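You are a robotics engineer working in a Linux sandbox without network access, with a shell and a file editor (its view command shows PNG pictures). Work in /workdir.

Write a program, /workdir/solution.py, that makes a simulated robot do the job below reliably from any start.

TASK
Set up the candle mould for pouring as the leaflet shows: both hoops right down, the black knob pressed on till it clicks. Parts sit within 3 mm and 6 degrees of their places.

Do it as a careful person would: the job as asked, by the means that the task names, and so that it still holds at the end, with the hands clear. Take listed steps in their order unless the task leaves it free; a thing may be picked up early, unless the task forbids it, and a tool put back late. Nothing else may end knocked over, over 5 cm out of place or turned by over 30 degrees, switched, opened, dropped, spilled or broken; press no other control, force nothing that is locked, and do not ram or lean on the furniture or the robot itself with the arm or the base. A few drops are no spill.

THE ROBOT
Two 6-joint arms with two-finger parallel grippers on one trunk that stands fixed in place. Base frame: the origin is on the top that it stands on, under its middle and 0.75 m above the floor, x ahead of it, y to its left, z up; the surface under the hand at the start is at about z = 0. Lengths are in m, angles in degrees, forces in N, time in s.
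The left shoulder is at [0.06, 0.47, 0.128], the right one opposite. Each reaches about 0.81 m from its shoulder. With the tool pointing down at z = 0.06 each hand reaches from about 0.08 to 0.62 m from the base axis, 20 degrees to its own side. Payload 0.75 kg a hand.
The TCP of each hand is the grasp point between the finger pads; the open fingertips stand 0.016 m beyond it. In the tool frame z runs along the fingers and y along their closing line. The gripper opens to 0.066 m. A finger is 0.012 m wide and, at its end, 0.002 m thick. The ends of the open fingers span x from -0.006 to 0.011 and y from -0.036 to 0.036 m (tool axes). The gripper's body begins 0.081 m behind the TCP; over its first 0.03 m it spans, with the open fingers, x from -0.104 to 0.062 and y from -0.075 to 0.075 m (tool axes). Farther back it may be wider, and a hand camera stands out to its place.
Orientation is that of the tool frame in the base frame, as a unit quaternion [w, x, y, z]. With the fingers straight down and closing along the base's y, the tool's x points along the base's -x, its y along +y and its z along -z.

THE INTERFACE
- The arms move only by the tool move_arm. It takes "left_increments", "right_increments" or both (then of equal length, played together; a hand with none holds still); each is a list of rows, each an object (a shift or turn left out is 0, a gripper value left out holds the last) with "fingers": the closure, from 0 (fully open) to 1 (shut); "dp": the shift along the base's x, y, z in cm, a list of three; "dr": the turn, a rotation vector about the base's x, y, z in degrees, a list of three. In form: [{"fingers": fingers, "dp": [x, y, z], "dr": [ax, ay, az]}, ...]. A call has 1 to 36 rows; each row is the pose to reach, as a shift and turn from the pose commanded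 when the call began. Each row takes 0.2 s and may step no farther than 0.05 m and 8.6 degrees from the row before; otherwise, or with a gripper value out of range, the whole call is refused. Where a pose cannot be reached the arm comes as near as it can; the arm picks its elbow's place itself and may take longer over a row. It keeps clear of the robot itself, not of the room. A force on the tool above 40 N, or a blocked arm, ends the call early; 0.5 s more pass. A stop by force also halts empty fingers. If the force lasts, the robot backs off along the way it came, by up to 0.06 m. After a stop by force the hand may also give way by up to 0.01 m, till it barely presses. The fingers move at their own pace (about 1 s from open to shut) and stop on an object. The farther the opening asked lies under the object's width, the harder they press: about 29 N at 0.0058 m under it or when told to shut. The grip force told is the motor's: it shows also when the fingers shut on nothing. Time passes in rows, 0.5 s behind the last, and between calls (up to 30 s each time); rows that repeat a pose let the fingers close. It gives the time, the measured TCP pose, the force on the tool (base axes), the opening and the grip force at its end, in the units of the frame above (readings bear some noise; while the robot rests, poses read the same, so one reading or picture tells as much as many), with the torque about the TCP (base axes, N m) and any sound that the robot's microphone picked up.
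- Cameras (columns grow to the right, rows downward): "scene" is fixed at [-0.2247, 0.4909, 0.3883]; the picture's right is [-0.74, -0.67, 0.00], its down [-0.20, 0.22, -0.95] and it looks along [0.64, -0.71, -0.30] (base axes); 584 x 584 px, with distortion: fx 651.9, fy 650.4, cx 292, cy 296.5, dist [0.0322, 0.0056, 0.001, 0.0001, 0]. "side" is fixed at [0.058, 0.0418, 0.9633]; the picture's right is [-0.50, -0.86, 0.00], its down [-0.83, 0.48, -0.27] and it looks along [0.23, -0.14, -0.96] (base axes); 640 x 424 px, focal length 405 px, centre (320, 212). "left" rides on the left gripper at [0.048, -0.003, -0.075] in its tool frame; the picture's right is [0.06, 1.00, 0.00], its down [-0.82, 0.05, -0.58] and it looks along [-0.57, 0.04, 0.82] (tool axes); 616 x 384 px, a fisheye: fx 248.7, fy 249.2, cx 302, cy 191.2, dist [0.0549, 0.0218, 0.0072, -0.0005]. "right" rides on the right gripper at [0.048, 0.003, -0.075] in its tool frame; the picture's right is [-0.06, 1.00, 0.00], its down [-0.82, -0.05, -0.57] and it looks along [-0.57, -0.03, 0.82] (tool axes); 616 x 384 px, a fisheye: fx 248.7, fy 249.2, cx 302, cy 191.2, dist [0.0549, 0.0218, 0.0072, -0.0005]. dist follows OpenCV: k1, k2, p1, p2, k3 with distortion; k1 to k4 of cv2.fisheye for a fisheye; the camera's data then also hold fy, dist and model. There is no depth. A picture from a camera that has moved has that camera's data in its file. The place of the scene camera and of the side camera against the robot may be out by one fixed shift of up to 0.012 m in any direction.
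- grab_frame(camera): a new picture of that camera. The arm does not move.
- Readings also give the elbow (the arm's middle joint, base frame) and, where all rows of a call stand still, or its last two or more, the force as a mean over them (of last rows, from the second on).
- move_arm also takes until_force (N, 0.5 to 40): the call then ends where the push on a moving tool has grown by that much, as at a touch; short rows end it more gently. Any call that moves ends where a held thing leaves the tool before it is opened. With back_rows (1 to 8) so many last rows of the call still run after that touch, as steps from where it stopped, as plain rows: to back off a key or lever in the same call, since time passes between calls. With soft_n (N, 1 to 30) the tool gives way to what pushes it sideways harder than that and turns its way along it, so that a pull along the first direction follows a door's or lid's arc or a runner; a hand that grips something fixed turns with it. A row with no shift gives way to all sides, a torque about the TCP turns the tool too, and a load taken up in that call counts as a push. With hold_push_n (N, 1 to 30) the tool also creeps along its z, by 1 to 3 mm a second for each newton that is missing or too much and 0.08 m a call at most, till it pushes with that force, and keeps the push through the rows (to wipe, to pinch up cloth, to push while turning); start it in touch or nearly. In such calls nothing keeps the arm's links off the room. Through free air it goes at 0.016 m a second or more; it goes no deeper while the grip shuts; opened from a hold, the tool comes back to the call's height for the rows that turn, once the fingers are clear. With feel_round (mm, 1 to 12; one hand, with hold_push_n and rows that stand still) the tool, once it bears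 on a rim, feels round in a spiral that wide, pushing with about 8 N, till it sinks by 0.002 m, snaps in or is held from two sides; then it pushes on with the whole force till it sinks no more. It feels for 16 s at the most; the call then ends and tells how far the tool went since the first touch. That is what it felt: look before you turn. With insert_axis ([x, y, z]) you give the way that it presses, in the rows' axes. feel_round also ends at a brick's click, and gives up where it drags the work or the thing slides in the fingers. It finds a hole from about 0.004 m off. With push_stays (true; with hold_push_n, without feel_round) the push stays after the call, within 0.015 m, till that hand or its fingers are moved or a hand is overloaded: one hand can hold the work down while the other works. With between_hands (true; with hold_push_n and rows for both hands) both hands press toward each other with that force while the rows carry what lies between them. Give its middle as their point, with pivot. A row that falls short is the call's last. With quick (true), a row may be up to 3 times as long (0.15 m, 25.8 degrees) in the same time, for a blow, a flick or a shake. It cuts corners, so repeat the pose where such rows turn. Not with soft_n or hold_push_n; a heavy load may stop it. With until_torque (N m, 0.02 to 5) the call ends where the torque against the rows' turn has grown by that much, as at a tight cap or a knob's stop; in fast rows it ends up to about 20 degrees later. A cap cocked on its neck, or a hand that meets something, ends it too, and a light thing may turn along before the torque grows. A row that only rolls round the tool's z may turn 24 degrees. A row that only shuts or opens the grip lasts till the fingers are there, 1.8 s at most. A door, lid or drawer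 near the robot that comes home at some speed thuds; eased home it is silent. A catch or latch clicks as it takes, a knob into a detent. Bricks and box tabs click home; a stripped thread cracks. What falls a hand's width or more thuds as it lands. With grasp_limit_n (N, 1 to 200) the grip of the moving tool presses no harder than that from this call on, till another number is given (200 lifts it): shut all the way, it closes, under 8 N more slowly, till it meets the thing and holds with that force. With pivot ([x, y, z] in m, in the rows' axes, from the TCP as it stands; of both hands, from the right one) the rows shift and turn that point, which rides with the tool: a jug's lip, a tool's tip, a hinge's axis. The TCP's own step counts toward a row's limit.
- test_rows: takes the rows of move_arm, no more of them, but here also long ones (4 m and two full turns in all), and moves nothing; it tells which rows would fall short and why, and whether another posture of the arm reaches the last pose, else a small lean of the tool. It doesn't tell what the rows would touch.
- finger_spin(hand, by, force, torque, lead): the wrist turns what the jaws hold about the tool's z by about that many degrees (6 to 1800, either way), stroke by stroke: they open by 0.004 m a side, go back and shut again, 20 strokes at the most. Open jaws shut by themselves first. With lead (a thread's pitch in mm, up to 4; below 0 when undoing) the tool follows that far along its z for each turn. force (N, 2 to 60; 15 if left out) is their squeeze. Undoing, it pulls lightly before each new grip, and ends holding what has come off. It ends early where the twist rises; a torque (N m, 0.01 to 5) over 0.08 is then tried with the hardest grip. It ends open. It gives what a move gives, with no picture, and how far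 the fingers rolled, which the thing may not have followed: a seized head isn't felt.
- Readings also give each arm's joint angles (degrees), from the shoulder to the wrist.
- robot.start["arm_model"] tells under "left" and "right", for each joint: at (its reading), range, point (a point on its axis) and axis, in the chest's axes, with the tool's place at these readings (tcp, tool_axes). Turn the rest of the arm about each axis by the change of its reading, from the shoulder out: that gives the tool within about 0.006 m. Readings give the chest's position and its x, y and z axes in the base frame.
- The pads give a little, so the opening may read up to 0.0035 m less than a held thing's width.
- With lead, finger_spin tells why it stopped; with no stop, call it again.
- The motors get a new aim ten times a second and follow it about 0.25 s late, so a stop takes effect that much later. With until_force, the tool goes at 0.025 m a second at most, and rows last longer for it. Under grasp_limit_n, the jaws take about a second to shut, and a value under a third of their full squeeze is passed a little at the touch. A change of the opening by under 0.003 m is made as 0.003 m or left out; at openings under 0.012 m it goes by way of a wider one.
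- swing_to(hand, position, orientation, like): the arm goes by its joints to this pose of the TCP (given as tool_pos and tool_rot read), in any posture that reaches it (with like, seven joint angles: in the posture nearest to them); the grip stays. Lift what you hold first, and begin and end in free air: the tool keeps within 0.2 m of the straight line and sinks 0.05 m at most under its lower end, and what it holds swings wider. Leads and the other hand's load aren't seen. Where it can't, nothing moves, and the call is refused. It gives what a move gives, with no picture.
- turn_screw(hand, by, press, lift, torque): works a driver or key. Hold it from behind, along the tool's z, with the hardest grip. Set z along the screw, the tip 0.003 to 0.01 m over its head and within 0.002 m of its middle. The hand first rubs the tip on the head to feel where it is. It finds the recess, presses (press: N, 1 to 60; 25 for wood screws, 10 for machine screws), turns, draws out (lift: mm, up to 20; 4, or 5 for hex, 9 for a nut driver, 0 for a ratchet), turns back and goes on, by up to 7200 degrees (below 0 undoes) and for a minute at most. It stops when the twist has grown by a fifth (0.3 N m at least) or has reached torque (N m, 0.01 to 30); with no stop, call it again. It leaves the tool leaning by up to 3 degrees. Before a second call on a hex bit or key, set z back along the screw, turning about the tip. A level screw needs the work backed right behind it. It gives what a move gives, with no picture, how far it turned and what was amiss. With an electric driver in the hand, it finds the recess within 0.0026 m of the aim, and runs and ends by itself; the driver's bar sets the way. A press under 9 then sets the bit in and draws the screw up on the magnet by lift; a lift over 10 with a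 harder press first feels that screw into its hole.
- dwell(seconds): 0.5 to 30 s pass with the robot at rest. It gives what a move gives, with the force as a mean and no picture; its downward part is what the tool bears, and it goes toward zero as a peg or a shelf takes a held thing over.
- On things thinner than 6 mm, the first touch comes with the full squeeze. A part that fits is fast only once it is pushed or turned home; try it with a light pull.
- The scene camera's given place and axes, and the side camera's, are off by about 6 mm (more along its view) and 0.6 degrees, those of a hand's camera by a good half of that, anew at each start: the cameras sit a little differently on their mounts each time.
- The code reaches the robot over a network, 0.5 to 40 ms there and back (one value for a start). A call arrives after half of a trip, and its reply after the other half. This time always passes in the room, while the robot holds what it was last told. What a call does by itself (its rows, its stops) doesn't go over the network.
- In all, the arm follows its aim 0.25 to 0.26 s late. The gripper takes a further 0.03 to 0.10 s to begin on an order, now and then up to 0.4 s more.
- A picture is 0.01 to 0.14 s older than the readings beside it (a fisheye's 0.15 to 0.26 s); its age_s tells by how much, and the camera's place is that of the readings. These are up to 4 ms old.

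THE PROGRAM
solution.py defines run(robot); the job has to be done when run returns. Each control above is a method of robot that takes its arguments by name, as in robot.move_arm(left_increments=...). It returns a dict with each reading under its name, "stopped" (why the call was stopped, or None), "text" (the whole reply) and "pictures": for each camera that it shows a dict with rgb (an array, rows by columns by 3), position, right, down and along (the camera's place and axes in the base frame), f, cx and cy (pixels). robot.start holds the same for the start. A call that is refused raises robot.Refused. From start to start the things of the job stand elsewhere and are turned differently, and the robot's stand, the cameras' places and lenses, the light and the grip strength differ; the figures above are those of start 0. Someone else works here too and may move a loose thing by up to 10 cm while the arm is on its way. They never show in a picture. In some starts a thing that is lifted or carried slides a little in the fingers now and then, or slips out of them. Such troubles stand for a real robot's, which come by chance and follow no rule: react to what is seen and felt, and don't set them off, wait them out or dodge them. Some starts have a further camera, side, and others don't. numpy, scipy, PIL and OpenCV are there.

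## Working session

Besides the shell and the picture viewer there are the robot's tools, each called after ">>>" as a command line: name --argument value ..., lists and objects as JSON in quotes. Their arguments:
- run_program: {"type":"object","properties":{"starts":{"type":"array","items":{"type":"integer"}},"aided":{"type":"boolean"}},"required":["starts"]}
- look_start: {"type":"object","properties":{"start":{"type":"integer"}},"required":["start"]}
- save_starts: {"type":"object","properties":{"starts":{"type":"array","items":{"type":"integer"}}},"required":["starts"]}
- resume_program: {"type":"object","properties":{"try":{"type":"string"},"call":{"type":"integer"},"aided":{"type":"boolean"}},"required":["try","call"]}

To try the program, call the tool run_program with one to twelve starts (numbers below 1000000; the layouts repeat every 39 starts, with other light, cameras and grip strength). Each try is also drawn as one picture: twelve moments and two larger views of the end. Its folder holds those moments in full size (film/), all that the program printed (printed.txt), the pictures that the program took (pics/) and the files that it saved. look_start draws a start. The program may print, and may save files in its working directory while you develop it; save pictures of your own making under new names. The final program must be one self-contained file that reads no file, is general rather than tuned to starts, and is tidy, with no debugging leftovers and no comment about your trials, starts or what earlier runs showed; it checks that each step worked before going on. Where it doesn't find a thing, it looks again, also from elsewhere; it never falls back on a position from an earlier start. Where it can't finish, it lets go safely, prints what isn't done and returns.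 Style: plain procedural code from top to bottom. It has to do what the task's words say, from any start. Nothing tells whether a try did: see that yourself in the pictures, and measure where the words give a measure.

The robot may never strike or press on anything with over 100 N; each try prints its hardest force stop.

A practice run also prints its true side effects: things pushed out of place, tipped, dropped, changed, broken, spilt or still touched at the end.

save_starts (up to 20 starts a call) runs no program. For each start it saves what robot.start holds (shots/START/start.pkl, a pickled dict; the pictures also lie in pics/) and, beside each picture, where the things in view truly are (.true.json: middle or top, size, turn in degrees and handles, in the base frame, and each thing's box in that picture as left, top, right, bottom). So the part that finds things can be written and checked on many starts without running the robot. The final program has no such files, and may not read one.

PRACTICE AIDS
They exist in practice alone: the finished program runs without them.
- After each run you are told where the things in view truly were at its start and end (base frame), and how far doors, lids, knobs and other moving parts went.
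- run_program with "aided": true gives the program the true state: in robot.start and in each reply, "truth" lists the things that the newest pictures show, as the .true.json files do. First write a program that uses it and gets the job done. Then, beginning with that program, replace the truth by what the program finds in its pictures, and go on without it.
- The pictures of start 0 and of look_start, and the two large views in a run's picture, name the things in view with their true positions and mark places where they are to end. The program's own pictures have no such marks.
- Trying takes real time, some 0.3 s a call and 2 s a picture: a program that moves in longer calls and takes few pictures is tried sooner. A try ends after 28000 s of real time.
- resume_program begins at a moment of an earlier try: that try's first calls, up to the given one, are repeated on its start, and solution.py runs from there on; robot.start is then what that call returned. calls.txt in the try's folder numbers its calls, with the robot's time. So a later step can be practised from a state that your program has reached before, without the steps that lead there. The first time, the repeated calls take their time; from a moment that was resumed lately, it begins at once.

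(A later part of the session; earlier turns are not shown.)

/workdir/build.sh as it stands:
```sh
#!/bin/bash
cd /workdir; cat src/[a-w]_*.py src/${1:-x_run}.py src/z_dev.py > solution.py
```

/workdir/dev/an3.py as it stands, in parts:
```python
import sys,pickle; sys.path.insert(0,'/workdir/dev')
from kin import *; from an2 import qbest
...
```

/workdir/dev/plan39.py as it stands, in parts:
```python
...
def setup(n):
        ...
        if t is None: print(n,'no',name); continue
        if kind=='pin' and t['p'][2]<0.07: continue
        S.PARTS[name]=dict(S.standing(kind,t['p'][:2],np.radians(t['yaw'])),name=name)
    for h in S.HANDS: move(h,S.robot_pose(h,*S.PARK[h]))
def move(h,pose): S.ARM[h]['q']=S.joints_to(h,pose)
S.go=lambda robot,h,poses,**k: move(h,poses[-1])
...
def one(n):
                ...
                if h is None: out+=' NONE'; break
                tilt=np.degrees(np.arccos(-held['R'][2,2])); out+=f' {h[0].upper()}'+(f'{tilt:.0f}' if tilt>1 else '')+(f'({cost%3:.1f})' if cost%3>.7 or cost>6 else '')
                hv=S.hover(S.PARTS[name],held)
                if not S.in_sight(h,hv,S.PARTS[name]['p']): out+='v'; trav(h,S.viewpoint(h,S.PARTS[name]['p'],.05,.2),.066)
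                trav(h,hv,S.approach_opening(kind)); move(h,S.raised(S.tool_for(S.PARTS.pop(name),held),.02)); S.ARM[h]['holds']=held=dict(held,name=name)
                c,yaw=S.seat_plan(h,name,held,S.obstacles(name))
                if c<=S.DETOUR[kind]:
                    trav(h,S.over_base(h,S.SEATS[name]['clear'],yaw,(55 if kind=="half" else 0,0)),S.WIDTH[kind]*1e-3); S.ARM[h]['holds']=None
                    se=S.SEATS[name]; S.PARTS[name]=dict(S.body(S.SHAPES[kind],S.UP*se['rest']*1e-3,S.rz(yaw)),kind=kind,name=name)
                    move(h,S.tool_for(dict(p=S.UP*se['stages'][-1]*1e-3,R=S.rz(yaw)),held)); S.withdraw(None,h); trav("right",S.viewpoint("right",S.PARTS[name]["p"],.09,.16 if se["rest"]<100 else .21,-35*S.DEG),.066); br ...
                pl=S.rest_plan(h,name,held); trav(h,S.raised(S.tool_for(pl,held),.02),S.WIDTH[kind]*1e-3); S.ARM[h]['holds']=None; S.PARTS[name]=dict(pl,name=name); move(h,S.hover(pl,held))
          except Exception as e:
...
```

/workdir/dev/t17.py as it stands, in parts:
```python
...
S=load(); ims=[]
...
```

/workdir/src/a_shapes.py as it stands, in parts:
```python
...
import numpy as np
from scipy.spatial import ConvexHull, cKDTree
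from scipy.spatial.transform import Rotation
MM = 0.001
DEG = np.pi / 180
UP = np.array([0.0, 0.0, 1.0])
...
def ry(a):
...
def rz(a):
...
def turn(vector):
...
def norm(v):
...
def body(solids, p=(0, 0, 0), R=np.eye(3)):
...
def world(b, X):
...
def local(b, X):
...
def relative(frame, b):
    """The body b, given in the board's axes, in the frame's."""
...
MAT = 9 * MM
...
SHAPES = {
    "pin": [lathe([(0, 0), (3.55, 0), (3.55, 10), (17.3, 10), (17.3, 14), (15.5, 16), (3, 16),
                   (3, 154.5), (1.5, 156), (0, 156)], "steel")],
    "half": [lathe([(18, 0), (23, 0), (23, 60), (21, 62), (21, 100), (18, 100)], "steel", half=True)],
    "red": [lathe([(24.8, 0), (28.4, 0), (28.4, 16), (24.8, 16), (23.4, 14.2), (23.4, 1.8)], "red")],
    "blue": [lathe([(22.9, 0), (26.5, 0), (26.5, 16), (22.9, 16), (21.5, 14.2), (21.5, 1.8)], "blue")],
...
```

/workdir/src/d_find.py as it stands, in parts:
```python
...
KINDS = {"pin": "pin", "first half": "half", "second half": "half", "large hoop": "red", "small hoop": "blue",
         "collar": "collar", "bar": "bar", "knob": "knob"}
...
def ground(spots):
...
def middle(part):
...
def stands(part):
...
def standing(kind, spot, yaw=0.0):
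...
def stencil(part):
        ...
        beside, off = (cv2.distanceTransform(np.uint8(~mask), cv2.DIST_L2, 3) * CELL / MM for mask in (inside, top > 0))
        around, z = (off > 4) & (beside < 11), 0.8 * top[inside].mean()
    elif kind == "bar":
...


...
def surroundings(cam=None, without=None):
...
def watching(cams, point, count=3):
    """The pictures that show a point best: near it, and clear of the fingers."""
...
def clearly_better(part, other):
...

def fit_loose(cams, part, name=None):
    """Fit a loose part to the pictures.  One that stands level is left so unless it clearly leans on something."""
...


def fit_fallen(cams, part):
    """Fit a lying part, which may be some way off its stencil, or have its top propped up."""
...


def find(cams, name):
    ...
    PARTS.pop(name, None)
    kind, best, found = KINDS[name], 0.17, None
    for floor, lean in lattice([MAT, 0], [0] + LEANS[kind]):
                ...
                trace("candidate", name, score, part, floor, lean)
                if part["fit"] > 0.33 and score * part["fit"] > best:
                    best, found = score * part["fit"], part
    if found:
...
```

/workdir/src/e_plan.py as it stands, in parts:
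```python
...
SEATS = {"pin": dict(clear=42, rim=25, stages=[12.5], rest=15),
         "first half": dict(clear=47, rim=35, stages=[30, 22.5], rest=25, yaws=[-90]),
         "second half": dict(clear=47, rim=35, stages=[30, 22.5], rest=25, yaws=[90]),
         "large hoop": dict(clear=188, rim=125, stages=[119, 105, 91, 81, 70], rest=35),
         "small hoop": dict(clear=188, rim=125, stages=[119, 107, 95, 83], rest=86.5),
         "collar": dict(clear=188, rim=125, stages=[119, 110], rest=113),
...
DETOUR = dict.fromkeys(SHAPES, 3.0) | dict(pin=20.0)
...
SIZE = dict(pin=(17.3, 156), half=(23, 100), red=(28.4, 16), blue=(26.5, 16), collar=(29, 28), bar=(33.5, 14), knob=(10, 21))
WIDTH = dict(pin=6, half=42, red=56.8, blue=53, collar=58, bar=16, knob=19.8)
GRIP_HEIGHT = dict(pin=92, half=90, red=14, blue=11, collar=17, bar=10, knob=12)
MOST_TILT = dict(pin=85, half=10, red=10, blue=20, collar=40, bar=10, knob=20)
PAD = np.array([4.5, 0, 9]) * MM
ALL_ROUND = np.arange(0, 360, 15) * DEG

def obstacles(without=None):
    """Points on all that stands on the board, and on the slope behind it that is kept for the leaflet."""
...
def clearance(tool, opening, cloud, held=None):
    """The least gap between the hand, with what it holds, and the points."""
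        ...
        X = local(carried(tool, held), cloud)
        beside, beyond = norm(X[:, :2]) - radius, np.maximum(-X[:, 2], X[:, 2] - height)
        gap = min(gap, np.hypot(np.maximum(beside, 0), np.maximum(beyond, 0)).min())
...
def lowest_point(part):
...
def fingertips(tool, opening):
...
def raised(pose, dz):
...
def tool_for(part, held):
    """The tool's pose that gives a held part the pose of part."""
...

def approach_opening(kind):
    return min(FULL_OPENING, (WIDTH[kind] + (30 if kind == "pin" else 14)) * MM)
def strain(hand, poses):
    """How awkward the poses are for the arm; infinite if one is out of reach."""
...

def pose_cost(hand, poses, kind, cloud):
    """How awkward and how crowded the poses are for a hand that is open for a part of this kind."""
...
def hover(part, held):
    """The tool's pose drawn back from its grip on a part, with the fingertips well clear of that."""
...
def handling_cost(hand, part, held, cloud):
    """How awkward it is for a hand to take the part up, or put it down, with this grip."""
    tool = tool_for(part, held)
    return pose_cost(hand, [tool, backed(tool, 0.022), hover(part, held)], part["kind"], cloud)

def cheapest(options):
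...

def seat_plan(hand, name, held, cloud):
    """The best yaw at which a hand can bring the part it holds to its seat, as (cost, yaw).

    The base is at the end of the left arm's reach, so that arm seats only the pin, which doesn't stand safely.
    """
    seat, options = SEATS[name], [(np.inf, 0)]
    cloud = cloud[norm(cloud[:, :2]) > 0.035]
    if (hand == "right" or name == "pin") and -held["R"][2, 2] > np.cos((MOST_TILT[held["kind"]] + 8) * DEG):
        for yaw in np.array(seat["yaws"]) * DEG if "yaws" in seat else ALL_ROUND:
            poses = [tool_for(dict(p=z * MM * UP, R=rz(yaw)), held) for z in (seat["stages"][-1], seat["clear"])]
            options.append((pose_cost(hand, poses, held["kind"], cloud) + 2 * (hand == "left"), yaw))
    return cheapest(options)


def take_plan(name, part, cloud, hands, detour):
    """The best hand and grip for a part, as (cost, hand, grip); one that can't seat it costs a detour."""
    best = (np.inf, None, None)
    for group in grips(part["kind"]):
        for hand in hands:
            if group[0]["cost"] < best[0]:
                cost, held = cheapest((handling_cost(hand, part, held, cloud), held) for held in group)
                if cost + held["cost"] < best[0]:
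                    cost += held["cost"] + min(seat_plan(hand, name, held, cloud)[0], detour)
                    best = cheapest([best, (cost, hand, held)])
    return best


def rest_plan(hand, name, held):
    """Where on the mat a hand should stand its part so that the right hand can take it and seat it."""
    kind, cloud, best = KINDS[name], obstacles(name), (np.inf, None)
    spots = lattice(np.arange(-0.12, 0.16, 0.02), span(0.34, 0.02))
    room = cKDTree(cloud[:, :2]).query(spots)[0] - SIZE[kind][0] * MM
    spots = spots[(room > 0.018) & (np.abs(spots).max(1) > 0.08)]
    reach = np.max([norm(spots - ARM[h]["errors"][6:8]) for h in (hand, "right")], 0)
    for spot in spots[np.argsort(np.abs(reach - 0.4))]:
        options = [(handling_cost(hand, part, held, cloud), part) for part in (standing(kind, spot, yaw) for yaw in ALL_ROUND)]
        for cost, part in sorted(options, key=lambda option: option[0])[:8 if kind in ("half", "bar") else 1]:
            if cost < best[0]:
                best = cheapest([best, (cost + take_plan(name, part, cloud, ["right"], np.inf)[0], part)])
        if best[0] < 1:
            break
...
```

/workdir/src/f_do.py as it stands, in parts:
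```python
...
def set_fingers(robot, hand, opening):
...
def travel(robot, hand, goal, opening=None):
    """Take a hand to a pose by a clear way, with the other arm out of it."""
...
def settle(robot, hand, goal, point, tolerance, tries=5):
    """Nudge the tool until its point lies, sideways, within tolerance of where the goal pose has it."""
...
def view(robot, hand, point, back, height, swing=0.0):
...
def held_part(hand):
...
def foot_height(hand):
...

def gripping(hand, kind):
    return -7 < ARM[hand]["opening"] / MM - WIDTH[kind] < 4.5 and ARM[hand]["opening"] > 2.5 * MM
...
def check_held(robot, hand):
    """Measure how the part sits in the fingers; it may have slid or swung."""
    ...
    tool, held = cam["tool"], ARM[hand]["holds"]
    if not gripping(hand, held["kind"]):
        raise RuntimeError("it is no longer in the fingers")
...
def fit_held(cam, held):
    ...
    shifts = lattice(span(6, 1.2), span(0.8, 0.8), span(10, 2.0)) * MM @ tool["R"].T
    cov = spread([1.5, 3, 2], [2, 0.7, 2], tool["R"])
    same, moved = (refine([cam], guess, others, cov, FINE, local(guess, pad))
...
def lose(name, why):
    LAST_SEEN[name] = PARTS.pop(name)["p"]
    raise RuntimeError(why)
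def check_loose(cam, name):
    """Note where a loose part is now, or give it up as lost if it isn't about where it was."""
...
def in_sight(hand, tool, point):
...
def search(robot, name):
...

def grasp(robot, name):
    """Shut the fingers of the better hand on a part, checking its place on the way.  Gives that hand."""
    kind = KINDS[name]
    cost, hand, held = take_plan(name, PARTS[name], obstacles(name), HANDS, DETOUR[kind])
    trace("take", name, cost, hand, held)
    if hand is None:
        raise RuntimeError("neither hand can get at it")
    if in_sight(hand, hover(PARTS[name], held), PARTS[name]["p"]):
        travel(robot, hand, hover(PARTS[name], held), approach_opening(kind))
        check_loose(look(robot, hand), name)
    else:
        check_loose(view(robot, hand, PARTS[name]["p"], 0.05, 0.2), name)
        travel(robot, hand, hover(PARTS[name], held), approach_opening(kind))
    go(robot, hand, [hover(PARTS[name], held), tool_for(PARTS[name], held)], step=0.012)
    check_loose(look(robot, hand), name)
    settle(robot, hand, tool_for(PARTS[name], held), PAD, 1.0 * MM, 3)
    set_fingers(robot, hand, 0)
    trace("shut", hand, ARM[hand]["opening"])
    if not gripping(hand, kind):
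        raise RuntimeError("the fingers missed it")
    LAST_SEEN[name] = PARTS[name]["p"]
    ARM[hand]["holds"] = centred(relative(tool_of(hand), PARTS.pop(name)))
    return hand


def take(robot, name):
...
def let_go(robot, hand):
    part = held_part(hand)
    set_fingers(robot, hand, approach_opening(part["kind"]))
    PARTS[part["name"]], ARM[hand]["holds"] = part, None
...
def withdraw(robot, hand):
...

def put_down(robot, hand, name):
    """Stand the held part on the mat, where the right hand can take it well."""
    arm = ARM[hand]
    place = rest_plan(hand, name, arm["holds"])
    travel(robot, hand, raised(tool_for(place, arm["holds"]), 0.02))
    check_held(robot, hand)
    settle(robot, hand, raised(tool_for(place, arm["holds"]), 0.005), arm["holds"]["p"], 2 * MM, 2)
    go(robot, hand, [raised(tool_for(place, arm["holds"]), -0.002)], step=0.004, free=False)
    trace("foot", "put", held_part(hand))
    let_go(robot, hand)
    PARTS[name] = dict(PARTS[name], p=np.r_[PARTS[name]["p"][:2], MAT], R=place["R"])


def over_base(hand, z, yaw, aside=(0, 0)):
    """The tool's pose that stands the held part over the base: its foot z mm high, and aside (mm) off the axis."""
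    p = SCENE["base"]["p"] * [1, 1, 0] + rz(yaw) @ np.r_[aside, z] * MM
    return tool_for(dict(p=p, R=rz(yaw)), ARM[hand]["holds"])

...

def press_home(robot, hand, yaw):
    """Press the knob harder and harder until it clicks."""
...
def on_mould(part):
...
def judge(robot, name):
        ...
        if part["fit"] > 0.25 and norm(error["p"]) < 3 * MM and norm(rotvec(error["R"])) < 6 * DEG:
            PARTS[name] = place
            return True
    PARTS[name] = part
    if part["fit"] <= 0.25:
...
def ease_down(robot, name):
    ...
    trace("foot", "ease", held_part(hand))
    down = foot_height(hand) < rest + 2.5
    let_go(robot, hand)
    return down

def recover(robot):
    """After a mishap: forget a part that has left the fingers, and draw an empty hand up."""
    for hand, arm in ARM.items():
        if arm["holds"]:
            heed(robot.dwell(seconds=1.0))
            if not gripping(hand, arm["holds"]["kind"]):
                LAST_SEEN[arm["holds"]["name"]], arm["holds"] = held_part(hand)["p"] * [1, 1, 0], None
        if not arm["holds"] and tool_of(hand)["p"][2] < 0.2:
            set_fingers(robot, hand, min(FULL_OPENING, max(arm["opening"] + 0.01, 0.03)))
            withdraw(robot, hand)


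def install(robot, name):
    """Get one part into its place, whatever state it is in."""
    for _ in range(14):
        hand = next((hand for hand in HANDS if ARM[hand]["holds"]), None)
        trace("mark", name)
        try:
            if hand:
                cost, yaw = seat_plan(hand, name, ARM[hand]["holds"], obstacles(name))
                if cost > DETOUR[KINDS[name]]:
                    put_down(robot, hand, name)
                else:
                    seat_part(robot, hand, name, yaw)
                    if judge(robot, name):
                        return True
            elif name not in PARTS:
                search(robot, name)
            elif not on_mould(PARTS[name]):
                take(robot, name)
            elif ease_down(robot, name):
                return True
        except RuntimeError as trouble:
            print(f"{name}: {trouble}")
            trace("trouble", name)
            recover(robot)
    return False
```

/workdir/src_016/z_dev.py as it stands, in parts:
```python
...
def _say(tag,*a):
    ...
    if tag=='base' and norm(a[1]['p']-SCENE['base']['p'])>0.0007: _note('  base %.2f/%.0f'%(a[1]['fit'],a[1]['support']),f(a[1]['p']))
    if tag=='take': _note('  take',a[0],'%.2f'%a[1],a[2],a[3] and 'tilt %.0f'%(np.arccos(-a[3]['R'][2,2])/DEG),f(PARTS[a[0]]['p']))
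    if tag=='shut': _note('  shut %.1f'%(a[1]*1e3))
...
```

View /workdir/pics/m.png

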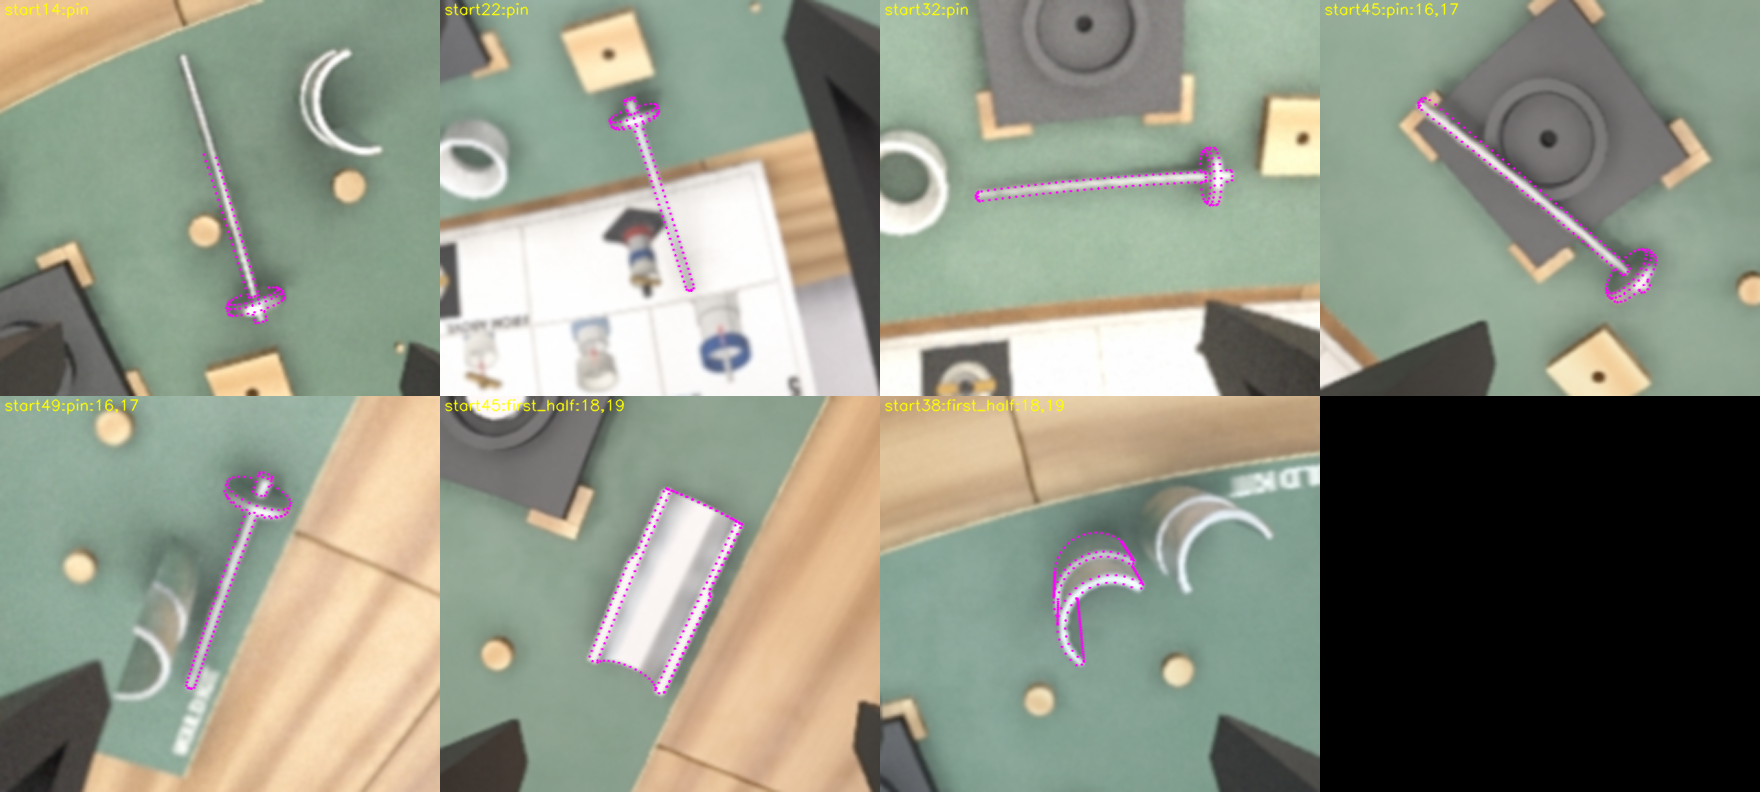

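```bash
cd /workdir; cat > dev/ed.py <<'E'
def sub(path, a, b, n=1):
    path='/workdir/src/'+path; s=open(path).read(); assert s.count(a)>=1, (path,a); assert n is None or s.count(a)==n, (path,a,s.count(a)); open(path,'w').write(s.replace(a,b))
def fn(path, name, new, upto=None):
    """replace top-level function name (through upto) by new text"""
    import re
    path='/workdir/src/'+path; s=open(path).read(); i=s.index('def '+name+'('); k=s.index('def '+upto+'(') if upto else i
    m=re.search(r'\n\n\n(?=\S)',s[k:]); j=k+m.end() if m else len(s)
    open(path,'w').write(s[:i]+(new.strip('\n')+'\n\n\n' if new.strip() else '')+s[j:])
E
python3 - <<'E'
import sys; sys.path.insert(0,'/workdir/dev')
from ed import *
fn('b_vision.py','spread','''
def spread(turns, shifts, turn_axes=np.eye(3), shift_axes=np.eye(3)):
    """A pose's covariance from its spread about (degrees) and along (mm) three axes."""
    axes = block_diag(turn_axes, shift_axes)
    return axes @ np.diag(np.r_[np.ones(3) * turns * DEG, np.ones(3) * shifts * MM] ** 2) @ axes.T
''')
sub('a_shapes.py','from scipy.spatial import','from scipy.linalg import block_diag\nfrom scipy.spatial import')
d='d_find.py'
sub(d,'''        around, z = (off > 4) & (beside < 11), 0.8 * top[inside].mean()''','''        edge = inside & (cv2.erode(np.uint8(inside), np.ones((3, 3))) == 0)
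        around, z = (off > 4) & (beside < 11), top[edge].mean()''')
fn(d,'fit_loose','''
def support_of(part):
    """The point of a loose part whose height is surest, in its own axes."""
    return 13 * MM * UP if part["kind"] == "pin" else local(part, middle(part))


def fit_loose(cams, part, name=None):
    """Fit a loose part to the pictures.  It stays as it rests unless it clearly leans on something."""
    cams, others = watching(cams, middle(part)), surroundings(None, name)
    spin = 10 if part["kind"] in ("half", "bar") else 0.01
    tilt, lift = (0.05, 0.2) if len(cams) > 1 else (0.3, 1.0)
    if part["kind"] == "bar":
        tilts, lift = [6, 6], 4
    else:
        tilts = [tilt, tilt] if part["R"][2, 2] > 0.999 else [3, 0.7]
    level, free = (refine(cams, part, others, spread([*tilts, spin], [3, 3, lift], part["R"]), NEAR + FINE, support_of(part))
                   for tilts, lift in ((tilts, lift), ([5, 5], 3)))
    return free if clearly_better(free, level) else level


def fit_fallen(cams, part):
    """Fit a lying part, which may be some way off its stencil; a pin may have its top propped up."""
    side, rise = part["R"][:, 1], np.arcsin(part["R"][2, 2]) / DEG
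    dips = [dip for dip in span(9, 1.5) if rise - dip > -7] if part["kind"] == "pin" else [0]
    turns = lattice(span(6, 1.5), dips) * DEG @ [UP, side]
    shifts = lattice(span(6, 2), span(3, 1)) * MM @ [np.cross(side, UP), side]
    pivot = world(part, support_of(part))
    return fit_loose(cams, best_shift(watching(cams, middle(part)), part, surroundings(), pivot, turns, shifts))
''','fit_fallen')
sub(d,'''    kind, best, found = KINDS[name], 0.17, None''','''    kind, best, found = KINDS[name], 0, None''')
sub(d,'''                if part["fit"] > 0.33 and score * part["fit"] > best:
                    best, found = score * part["fit"], part''','''                if part["fit"] > max(0.33, 0.17 / score) and score * part["fit"] ** 2 > best:
                    best, found = score * part["fit"] ** 2, part''')
e='e_plan.py'
sub(e,'''WIDTH = dict(pin=6, half=42, red=56.8, blue=53, collar=58, bar=16, knob=19.8)
GRIP_HEIGHT = dict(pin=92, half=90, red=14, blue=11, collar=17, bar=10, knob=12)
''','''WIDTH_AND_HEIGHT = dict(red=(56.8, 14), blue=(53, 11), collar=(56, 17), knob=(19.8, 12))
''')
sub(e,'''        beside, beyond = norm(X[:, :2]) - radius, np''','''        if held["kind"] == "pin":
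            radius = np.where(X[:, 2] > 0.03, 3 * MM, radius)
        beside, beyond = norm(X[:, :2]) - radius, np''')
fn(e,'grip','''
def grip(kind, yaw, tilt, pinch, width, slack, cost):
    """A part's pose in the tool's axes with its point pinch between the pads, which come in width + slack apart."""
    R, pinch = upright(yaw * DEG, tilt * DEG).T, np.array(pinch) * MM
    return dict(p=PAD - R @ pinch, R=R, kind=kind, solids=SHAPES[kind], pinch=pinch, width=width * MM,
                opening=min(FULL_OPENING, (width + slack) * MM), cost=cost + 2 * tilt * DEG)


def grips(part):
    """The grips on a part, cheapest first, in groups that differ only by a turn that the part doesn't show."""
    kind, groups = part["kind"], []
    for slack, cost in ((14, 0), (8, 1.5)):
        if kind == "bar":
            groups += [[grip(kind, yaw, 0, (x, 0, 10), 16, slack, cost + abs(x) / 8)] for yaw in (0, 180) for x in (0, -4, 4)]
        elif kind == "half" and stands(part):
            groups += [[grip(kind, yaw, 0, (8, 0, 90), 42, slack, cost)] for yaw in (0, 180)]
            groups += [[grip(kind, angle + side, tilt, rz(angle * DEG) @ (19.5, 0, 90), 3, slack, cost + 2)]
                       for angle in (0, -25, 25, -50, 50) for side in (-90, 90) for tilt in (0, 20)]
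        elif kind == "half":
            groups += [[grip(kind, yaw, tilt, (x, 0, z), 46, slack, cost + x / 10 + (50 - z) / 20)]
                       for yaw in (0, 180) for tilt in (55, 65, 75, 85) for x in (2, 10.5) for z in (50, 35)]
        elif kind == "pin":
            for tilt in range(0, 81, 10):
                heights = [(156 - 64 / np.cos(tilt * DEG), 0)] if tilt < 55 else [(50, 0), (35, 0.5), (64, 1)]
                groups += [[grip(kind, yaw, tilt, (0, 0, z), 6, 2 * slack, cost + more) for yaw in ALL_ROUND]
                           for z, more in heights]
        else:
            width, z = WIDTH_AND_HEIGHT[kind]
            groups += [[grip(kind, yaw, tilt, (0, 0, z + 2 * np.sin(2 * tilt * DEG)), width, slack, cost)
                        for yaw in ALL_ROUND] for tilt in range(0, 81, 10)]
    return sorted(groups, key=lambda group: group[0]["cost"])


def tilt_of(held):
    return np.arccos(np.clip(-held["R"][2, 2], -1, 1))
''','approach_opening')
sub(e,'ALL_ROUND = np.arange(0, 360, 15) * DEG','ALL_ROUND = np.arange(0, 360, 15)')
fn(e,'pose_cost','''
def pose_cost(hand, poses, opening, cloud):
    """How awkward and how crowded the poses are for a hand; the first is the lowest."""
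    tips = fingertips(poses[0], opening)
    cost = strain(hand, poses) if (tips[:, 2] > ground(tips[:, :2])).all() else np.inf
    gap = min(clearance(pose, opening, cloud) for pose in poses) if cost < np.inf else 0
    return cost + 3 * max(0, 1 - gap / 0.018) ** 2 + (4 * MM / gap) ** 2 if gap > 1.5 * MM else np.inf
''')
sub(e,'''hover(part, held)], part["kind"], cloud)''','''hover(part, held)], held["opening"], cloud)''')
fn(e,'seat_plan','''
def seat_plan(hand, name, held, cloud):
    """The best yaw at which a hand can bring the part it holds to its seat, as (cost, yaw).

    The base is at the end of the left arm's reach, so that arm seats only the pin, which doesn't stand safely.
    """
    seat, options = SEATS[name], [(np.inf, 0)]
    cloud = cloud[norm(cloud[:, :2]) > 0.035]
    by_wall = norm(held["pinch"][:2]) > 15 * MM
    if (hand == "right" or name == "pin") and tilt_of(held) < (MOST_TILT[held["kind"]] + 8) * DEG and not by_wall:
        for yaw in np.array(seat.get("yaws", ALL_ROUND)) * DEG:
            poses = [tool_for(dict(p=z * MM * UP, R=rz(yaw)), held) for z in (seat["stages"][-1], seat["clear"])]
            options.append((pose_cost(hand, poses, held["opening"], cloud) + 2 * (hand == "left"), yaw))
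    return cheapest(options)


def take_plan(name, part, cloud, hands, detour):
    """The best hand and grip for a part, as (cost, hand, grip); one that can't seat it costs a detour."""
    best = (np.inf, None, None)
    for group in grips(part):
        for hand in hands:
            if group[0]["cost"] < best[0]:
                cost, held = cheapest((handling_cost(hand, part, held, cloud), held) for held in group)
                if cost + held["cost"] < best[0]:
                    cost += held["cost"] + min(seat_plan(hand, name, held, cloud)[0], detour)
                    best = cheapest([best, (cost, hand, held)])
    return best


def landing(place, held):
    """A part's pose as it is let go on a place.  A squat one in a slanting grip leans, to keep the hand off the mat."""
    lean = 0 if held["kind"] in ("pin", "half") else np.clip(tilt_of(held) - 42 * DEG, 0, 28 * DEG)
    part = dict(place, R=turn(lean * tool_for(place, held)["R"][:, 1]) @ place["R"])
    return raised(part, MAT - lowest_point(part))


def rest_plan(hand, name, held):
    """Where on the mat a hand should stand its part so that the right hand can take it and seat it."""
    kind, cloud, best = KINDS[name], obstacles(name), (np.inf, None)
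    spots = lattice(np.arange(-0.12, 0.16, 0.02), span(0.34, 0.02))
    room = cKDTree(cloud[:, :2]).query(spots)[0] - SIZE[kind][0] * MM
    spots = spots[(room > 0.018) & (np.abs(spots).max(1) > 0.08)]
    reach = np.max([norm(spots - ARM[h]["errors"][6:8]) for h in (hand, "right")], 0)
    for tried, spot in enumerate(spots[np.argsort(np.abs(reach - 0.4 - 0.1 * np.sin(tilt_of(held))))]):
        places = [standing(kind, spot, yaw * DEG) for yaw in ALL_ROUND]
        options = [(handling_cost(hand, landing(place, held), held, cloud), place) for place in places]
        for cost, place in sorted(options, key=lambda option: option[0])[:8 if kind in ("half", "bar") else 1]:
            if cost < best[0]:
                best = cheapest([best, (cost + take_plan(name, place, cloud, ["right"], np.inf)[0], place)])
        if best[0] < 1 + 0.04 * tried:
            break
    if best[1] is None:
        raise RuntimeError("there is no place to stand it")
    return best[1]
''','rest_plan')
f='f_do.py'
fn(f,'gripping','''
def gripping(hand, held):
    return max(1.2 * MM, held["width"] - 7 * MM) < ARM[hand]["opening"] < held["width"] + 4.5 * MM


def centred(held):
    """A held part as the shut fingers have it: midway between the pads, and flat against them."""
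    axis, pinch = held["R"][:, 2], world(held, held["pinch"])
    level = turn(np.cross(axis, axis * [1, 0, 1]))
    return dict(held, R=level @ held["R"], p=pinch * [1, 0, 1] + level @ (held["p"] - pinch))
''','centred')
sub(f,'if not gripping(hand, held["kind"]):','if not gripping(hand, held):')
sub(f,'spread([1.5, 3, 2], [2, 0.7, 2], tool["R"])','spread([1.5, 3, 2], [2, 0.7, 2], tool["R"], tool["R"])')
fn(f,'grasp','''
def grasp(robot, name):
    """Shut the fingers of the better hand on a part, checking its place on the way.  Gives that hand."""
    cost, hand, held = take_plan(name, PARTS[name], obstacles(name), HANDS, DETOUR[KINDS[name]])
    trace("take", name, cost, hand, held)
    if hand is None:
        lose(name, "neither hand can get at it")
    if in_sight(hand, hover(PARTS[name], held), PARTS[name]["p"]):
        travel(robot, hand, hover(PARTS[name], held), held["opening"])
        check_loose(look(robot, hand), name)
    else:
        check_loose(view(robot, hand, PARTS[name]["p"], 0.05, 0.2), name)
        travel(robot, hand, hover(PARTS[name], held), held["opening"])
    go(robot, hand, [hover(PARTS[name], held), tool_for(PARTS[name], held)], step=0.012)
    check_loose(look(robot, hand), name)
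    settle(robot, hand, tool_for(PARTS[name], held), PAD, 1.0 * MM, 3)
    set_fingers(robot, hand, 0)
    trace("shut", hand, ARM[hand]["opening"])
    if not gripping(hand, held):
        lose(name, "the fingers missed it")
    part = relative(tool_of(hand), PARTS.pop(name))
    ARM[hand]["holds"] = centred(dict(held, name=name, p=part["p"], R=part["R"]))
    return hand
''')
sub(f,'approach_opening(part["kind"])','part["opening"]')
fn(f,'put_down','''
def put_down(robot, hand, name):
    """Stand the held part on the mat, where the right hand can take it well."""
    arm = ARM[hand]
    place = rest_plan(hand, name, arm["holds"])

    def over_place(height):
        return raised(tool_for(landing(place, arm["holds"]), arm["holds"]), height)

    travel(robot, hand, over_place(0.02))
    check_held(robot, hand)
    settle(robot, hand, over_place(0.005), arm["holds"]["p"], 2 * MM, 2)
    go(robot, hand, [over_place(-0.002)], step=0.004, free=False)
    trace("foot", "put", held_part(hand))
    let_go(robot, hand)
    PARTS[name] = dict(place, name=name, p=np.r_[PARTS[name]["p"][:2], MAT])
''')
sub(f,'''    LAST_SEEN[name] = PARTS.pop(name)["p"]''','''    LAST_SEEN[name] = middle(PARTS.pop(name)) * [1, 1, 0]''')
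fn(f,'press_home','''
def clicked():
    return "snap" in SCENE["heard"] or "click" in SCENE["heard"]


def press_home(robot, hand, yaw):
    """Press the knob harder and harder until it clicks."""
    for z in (152, 148, 143, 137, 130):
        go(robot, hand, [over_base(hand, z, yaw)], step=0.003, free=False)
        trace("foot", z, held_part(hand))
        if clicked():
            break
    return clicked()
''')
sub(f,'''            PARTS[name] = place
            return True
''','''            PARTS[name] = place
            return name != "knob" or clicked()
''')
sub(f,'''    down = foot_height(hand) < rest + 2.5
''','''    down = press_home(robot, hand, yaw) if name == "knob" else foot_height(hand) < rest + 2.5
''')
fn(f,'recover','''
def recover(robot):
    """After a mishap: give up a part that has left the fingers, and draw an empty hand back."""
    for hand, arm in ARM.items():
        if arm["holds"]:
            heed(robot.dwell(seconds=1.5))
            if not gripping(hand, arm["holds"]):
                part, arm["holds"] = held_part(hand), None
                LAST_SEEN[part["name"]] = middle(part) * [1, 1, 0]
                if on_mould(part):
                    PARTS[part["name"]] = part
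        if not arm["holds"] and tool_of(hand)["p"][2] < 0.2:
            set_fingers(robot, hand, min(FULL_OPENING, arm["opening"] + 0.006))
            withdraw(robot, hand)


def install(robot, name):
    """Get one part into its place, whatever state it is in."""
    for _ in range(20):
        hand = next((hand for hand in HANDS if ARM[hand]["holds"]), None)
        trace("mark", name)
        try:
            if hand:
                cost, yaw = seat_plan(hand, name, ARM[hand]["holds"], obstacles(name))
                if cost > DETOUR[KINDS[name]]:
                    put_down(robot, hand, name)
                else:
                    seat_part(robot, hand, name, yaw)
            elif name not in PARTS:
                search(robot, name)
            elif not on_mould(PARTS[name]):
                take(robot, name)
            elif judge(robot, name) or ease_down(robot, name):
                return True
        except RuntimeError as trouble:
            print(f"{name}: {trouble}")
            trace("trouble", name)
            recover(robot)
    return False
''','install')
sub('z_dev.py',"""'tilt %.0f'%(np.arccos(-a[3]['R'][2,2])/DEG),""","""'tilt %.0f open %.0f pinch %s'%(tilt_of(a[3])/DEG,a[3]['opening']*1e3,f(a[3]['pinch'])),""")
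E
./build.sh; cd dev; sed -i "s/S.approach_opening(kind)/held['opening']/; s/S.WIDTH\[kind\]\*1e-3/held['width']/g; s/S.raised(S.tool_for(pl,held),.02)/S.raised(S.tool_for(S.landing(pl,held),held),.02)/" plan39.py
python3 - <<'E'
s=open('/workdir/dev/plan39.py').read()
s=s.replace("""        if kind=='pin' and t['p'][2]<0.07: continue
""","""        if kind=='pin' and t['p'][2]<0.07:
            ax=np.array({14:(-.995,.02,-.1),22:(.92,.02,.39),32:(.04,-.995,-.1)}[n]); R=S.rz(np.arctan2(ax[1],ax[0]))@S.ry(np.arccos(ax[2]))
            S.PARTS[name]=dict(S.body(S.SHAPES[kind],t['p']-R[:,2]*.078,R),kind=kind,name=name); continue
""")
s=s.replace("""+(f'({cost%3:.1f})' if cost%3>.7 or cost>6 else '')""","""+(f'({cost:.1f})' if cost%3>.7 or cost>6 else '')+('w' if held['width']<.004 else '')+('n' if held['opening']-held['width']<.0085 else '')""")
open('/workdir/dev/plan39.py','w').write(s)
E
python3 t17.py 017_start14:pin 017_start22:pin 017_start32:pin 016_start45:pin:16,17 016_start49:pin:16,17 017_start45:first_half:18,19;  OMP_NUM_THREADS=1 python3 plan39.py 14 22 32 37 38 3 9 16
```

```text
017_start14:pin
   floor 9 lean 96 score 0.54 fit 0.37/162 [-59. 156.  19.] [-0.99  0.03 -0.11]
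   floor 9 lean 80 score 0.33 fit 0.30/88 [ 190. -141.   33.] [-0.06  0.99  0.09]
  -> True 5.2s
017_start22:pin
   floor 9 lean 64 score 0.54 fit 0.52/178 [179. 134.  51.] [0.92 0.02 0.39]
  -> True 5.1s
017_start32:pin
   floor 9 lean 96 score 0.63 fit 0.46/154 [94.  6. 21.] [ 0.04 -1.   -0.09]
   floor 9 lean 80 score 0.55 fit 0.36/135 [83.  3. 38.] [-0.12 -0.98  0.18]
   floor 9 lean 64 score 0.58 fit 0.27/103 [81.  4. 45.] [-0.14 -0.95  0.29]
  -> True 5.0s
016_start45:pin:16,17
   floor 9 lean 96 score 0.58 fit 0.31/29 [26. 27. 20.] [ 0.22 -0.97 -0.11]
   floor 9 lean 80 score 0.55 fit 0.42/69 [20. 22. 37.] [ 0.13 -0.97  0.18]
   floor 9 lean 80 score 0.51 fit 0.28/37 [179. -72.  35.] [-0.1  -0.99  0.12]
  -> True 2.8s
016_start49:pin:16,17
   floor 9 lean 96 score 0.56 fit 0.53/145 [-125.  210.   20.] [-0.04  0.99 -0.1 ]
   floor 9 lean 80 score 0.45 fit 0.35/100 [-125.  208.   27.] [-0.05  1.    0.01]
   floor 9 lean 64 score 0.51 fit 0.33/98 [-128.  209.   36.] [-0.09  0.98  0.19]
  -> True 3.1s
017_start45:first_half:18,19
   floor 9 lean 90 score 0.49 fit 0.75/294 [-114.   67.   32.] [-0.01 -1.    0.01]
   floor 9 lean 90 score 0.49 fit 0.50/195 [-114.   68.   32.] [ 0.01  1.   -0.  ]
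   floor 9 lean -90 score 0.85 fit 0.32/87 [-113.   67.    9.] [-0.03 -1.   -0.01]
   floor 9 lean -90 score 0.85 fit 0.32/77 [-113.   67.    9.] [-0.01  1.    0.01]
  -> True 2.4s
14 | R80(28.3) ERR there is no place to stand it | R | L R | R | R | R | R | L R 5s
22 | R80(9.7)v | R(1.0) | R | R | R | R | R | L R 8s
32 | R70(7.3)v | L R | R | R | R | R | R | L R 7s
37 | R10 | L R | L R | R | R | R10 | R(3.8) | L R 6s
38 | R40(2.3) | R(1.5) | L R | R | R | R | R | L R 5s
 3 | R | R(1.7) | R | R | R | R10 | R | R20 6s
 9 | R20(0.7) | L R | R | R | R | R | R(1.9) | L R 5s
16 | R | L R | R | R | R | R | R(1.6) | L R 8s
```

```bash
cd /workdir; ls; ls src dev runs | head -150; wc -l src/*.py
```

```text
build.sh
dev
pics
runs
shots
solution.py
src
src_016
start0
dev:
G2.pkl
V.pkl
W.pkl
an1.py
an2.py
an3.py
ba.py
cam.py
collect.py
cover.py
ed.py
geo.py
heldstat.py
jstat.py
kin.py
lib0.py
lib1.py
mont.py
plan39.py
replay.py
rp.py
show.py
t1.py
t10.py
t11.py
t12.py
t13.py
t14.py
t15.py
t16.py
t17.py
t2.py
t3.py
t4.py
t5.py
t6.py
t7.py
t8.py
t9.py
vis.py
zoom.py

runs:
003_start36
004_start0
005_start0
005_start4
006_start0
007_start1
007_start2
008_start1
009_start0
009_start14
009_start22
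009_start25
010_start0
010_start25
011_start0
012_start0
013_start0
014_start0
015_start1
015_start23
015_start5
015_start6
016_start42
016_start43
016_start45
016_start46
016_start48
016_start49
016_start55
016_start57
016_start67
016_start77
017_start14
017_start22
017_start32
017_start37
017_start38
017_start45
017_start48
017_start49
017_start8

src:
a_shapes.py
b_vision.py
c_arms.py
d_find.py
e_plan.py
f_do.py
x_run.py
x_survey.py
z_dev.py
  256 src/a_shapes.py
  264 src/b_vision.py
  342 src/c_arms.py
  174 src/d_find.py
  287 src/e_plan.py
  348 src/f_do.py
   13 src/x_run.py
    4 src/x_survey.py
   49 src/z_dev.py
 1737 total
```

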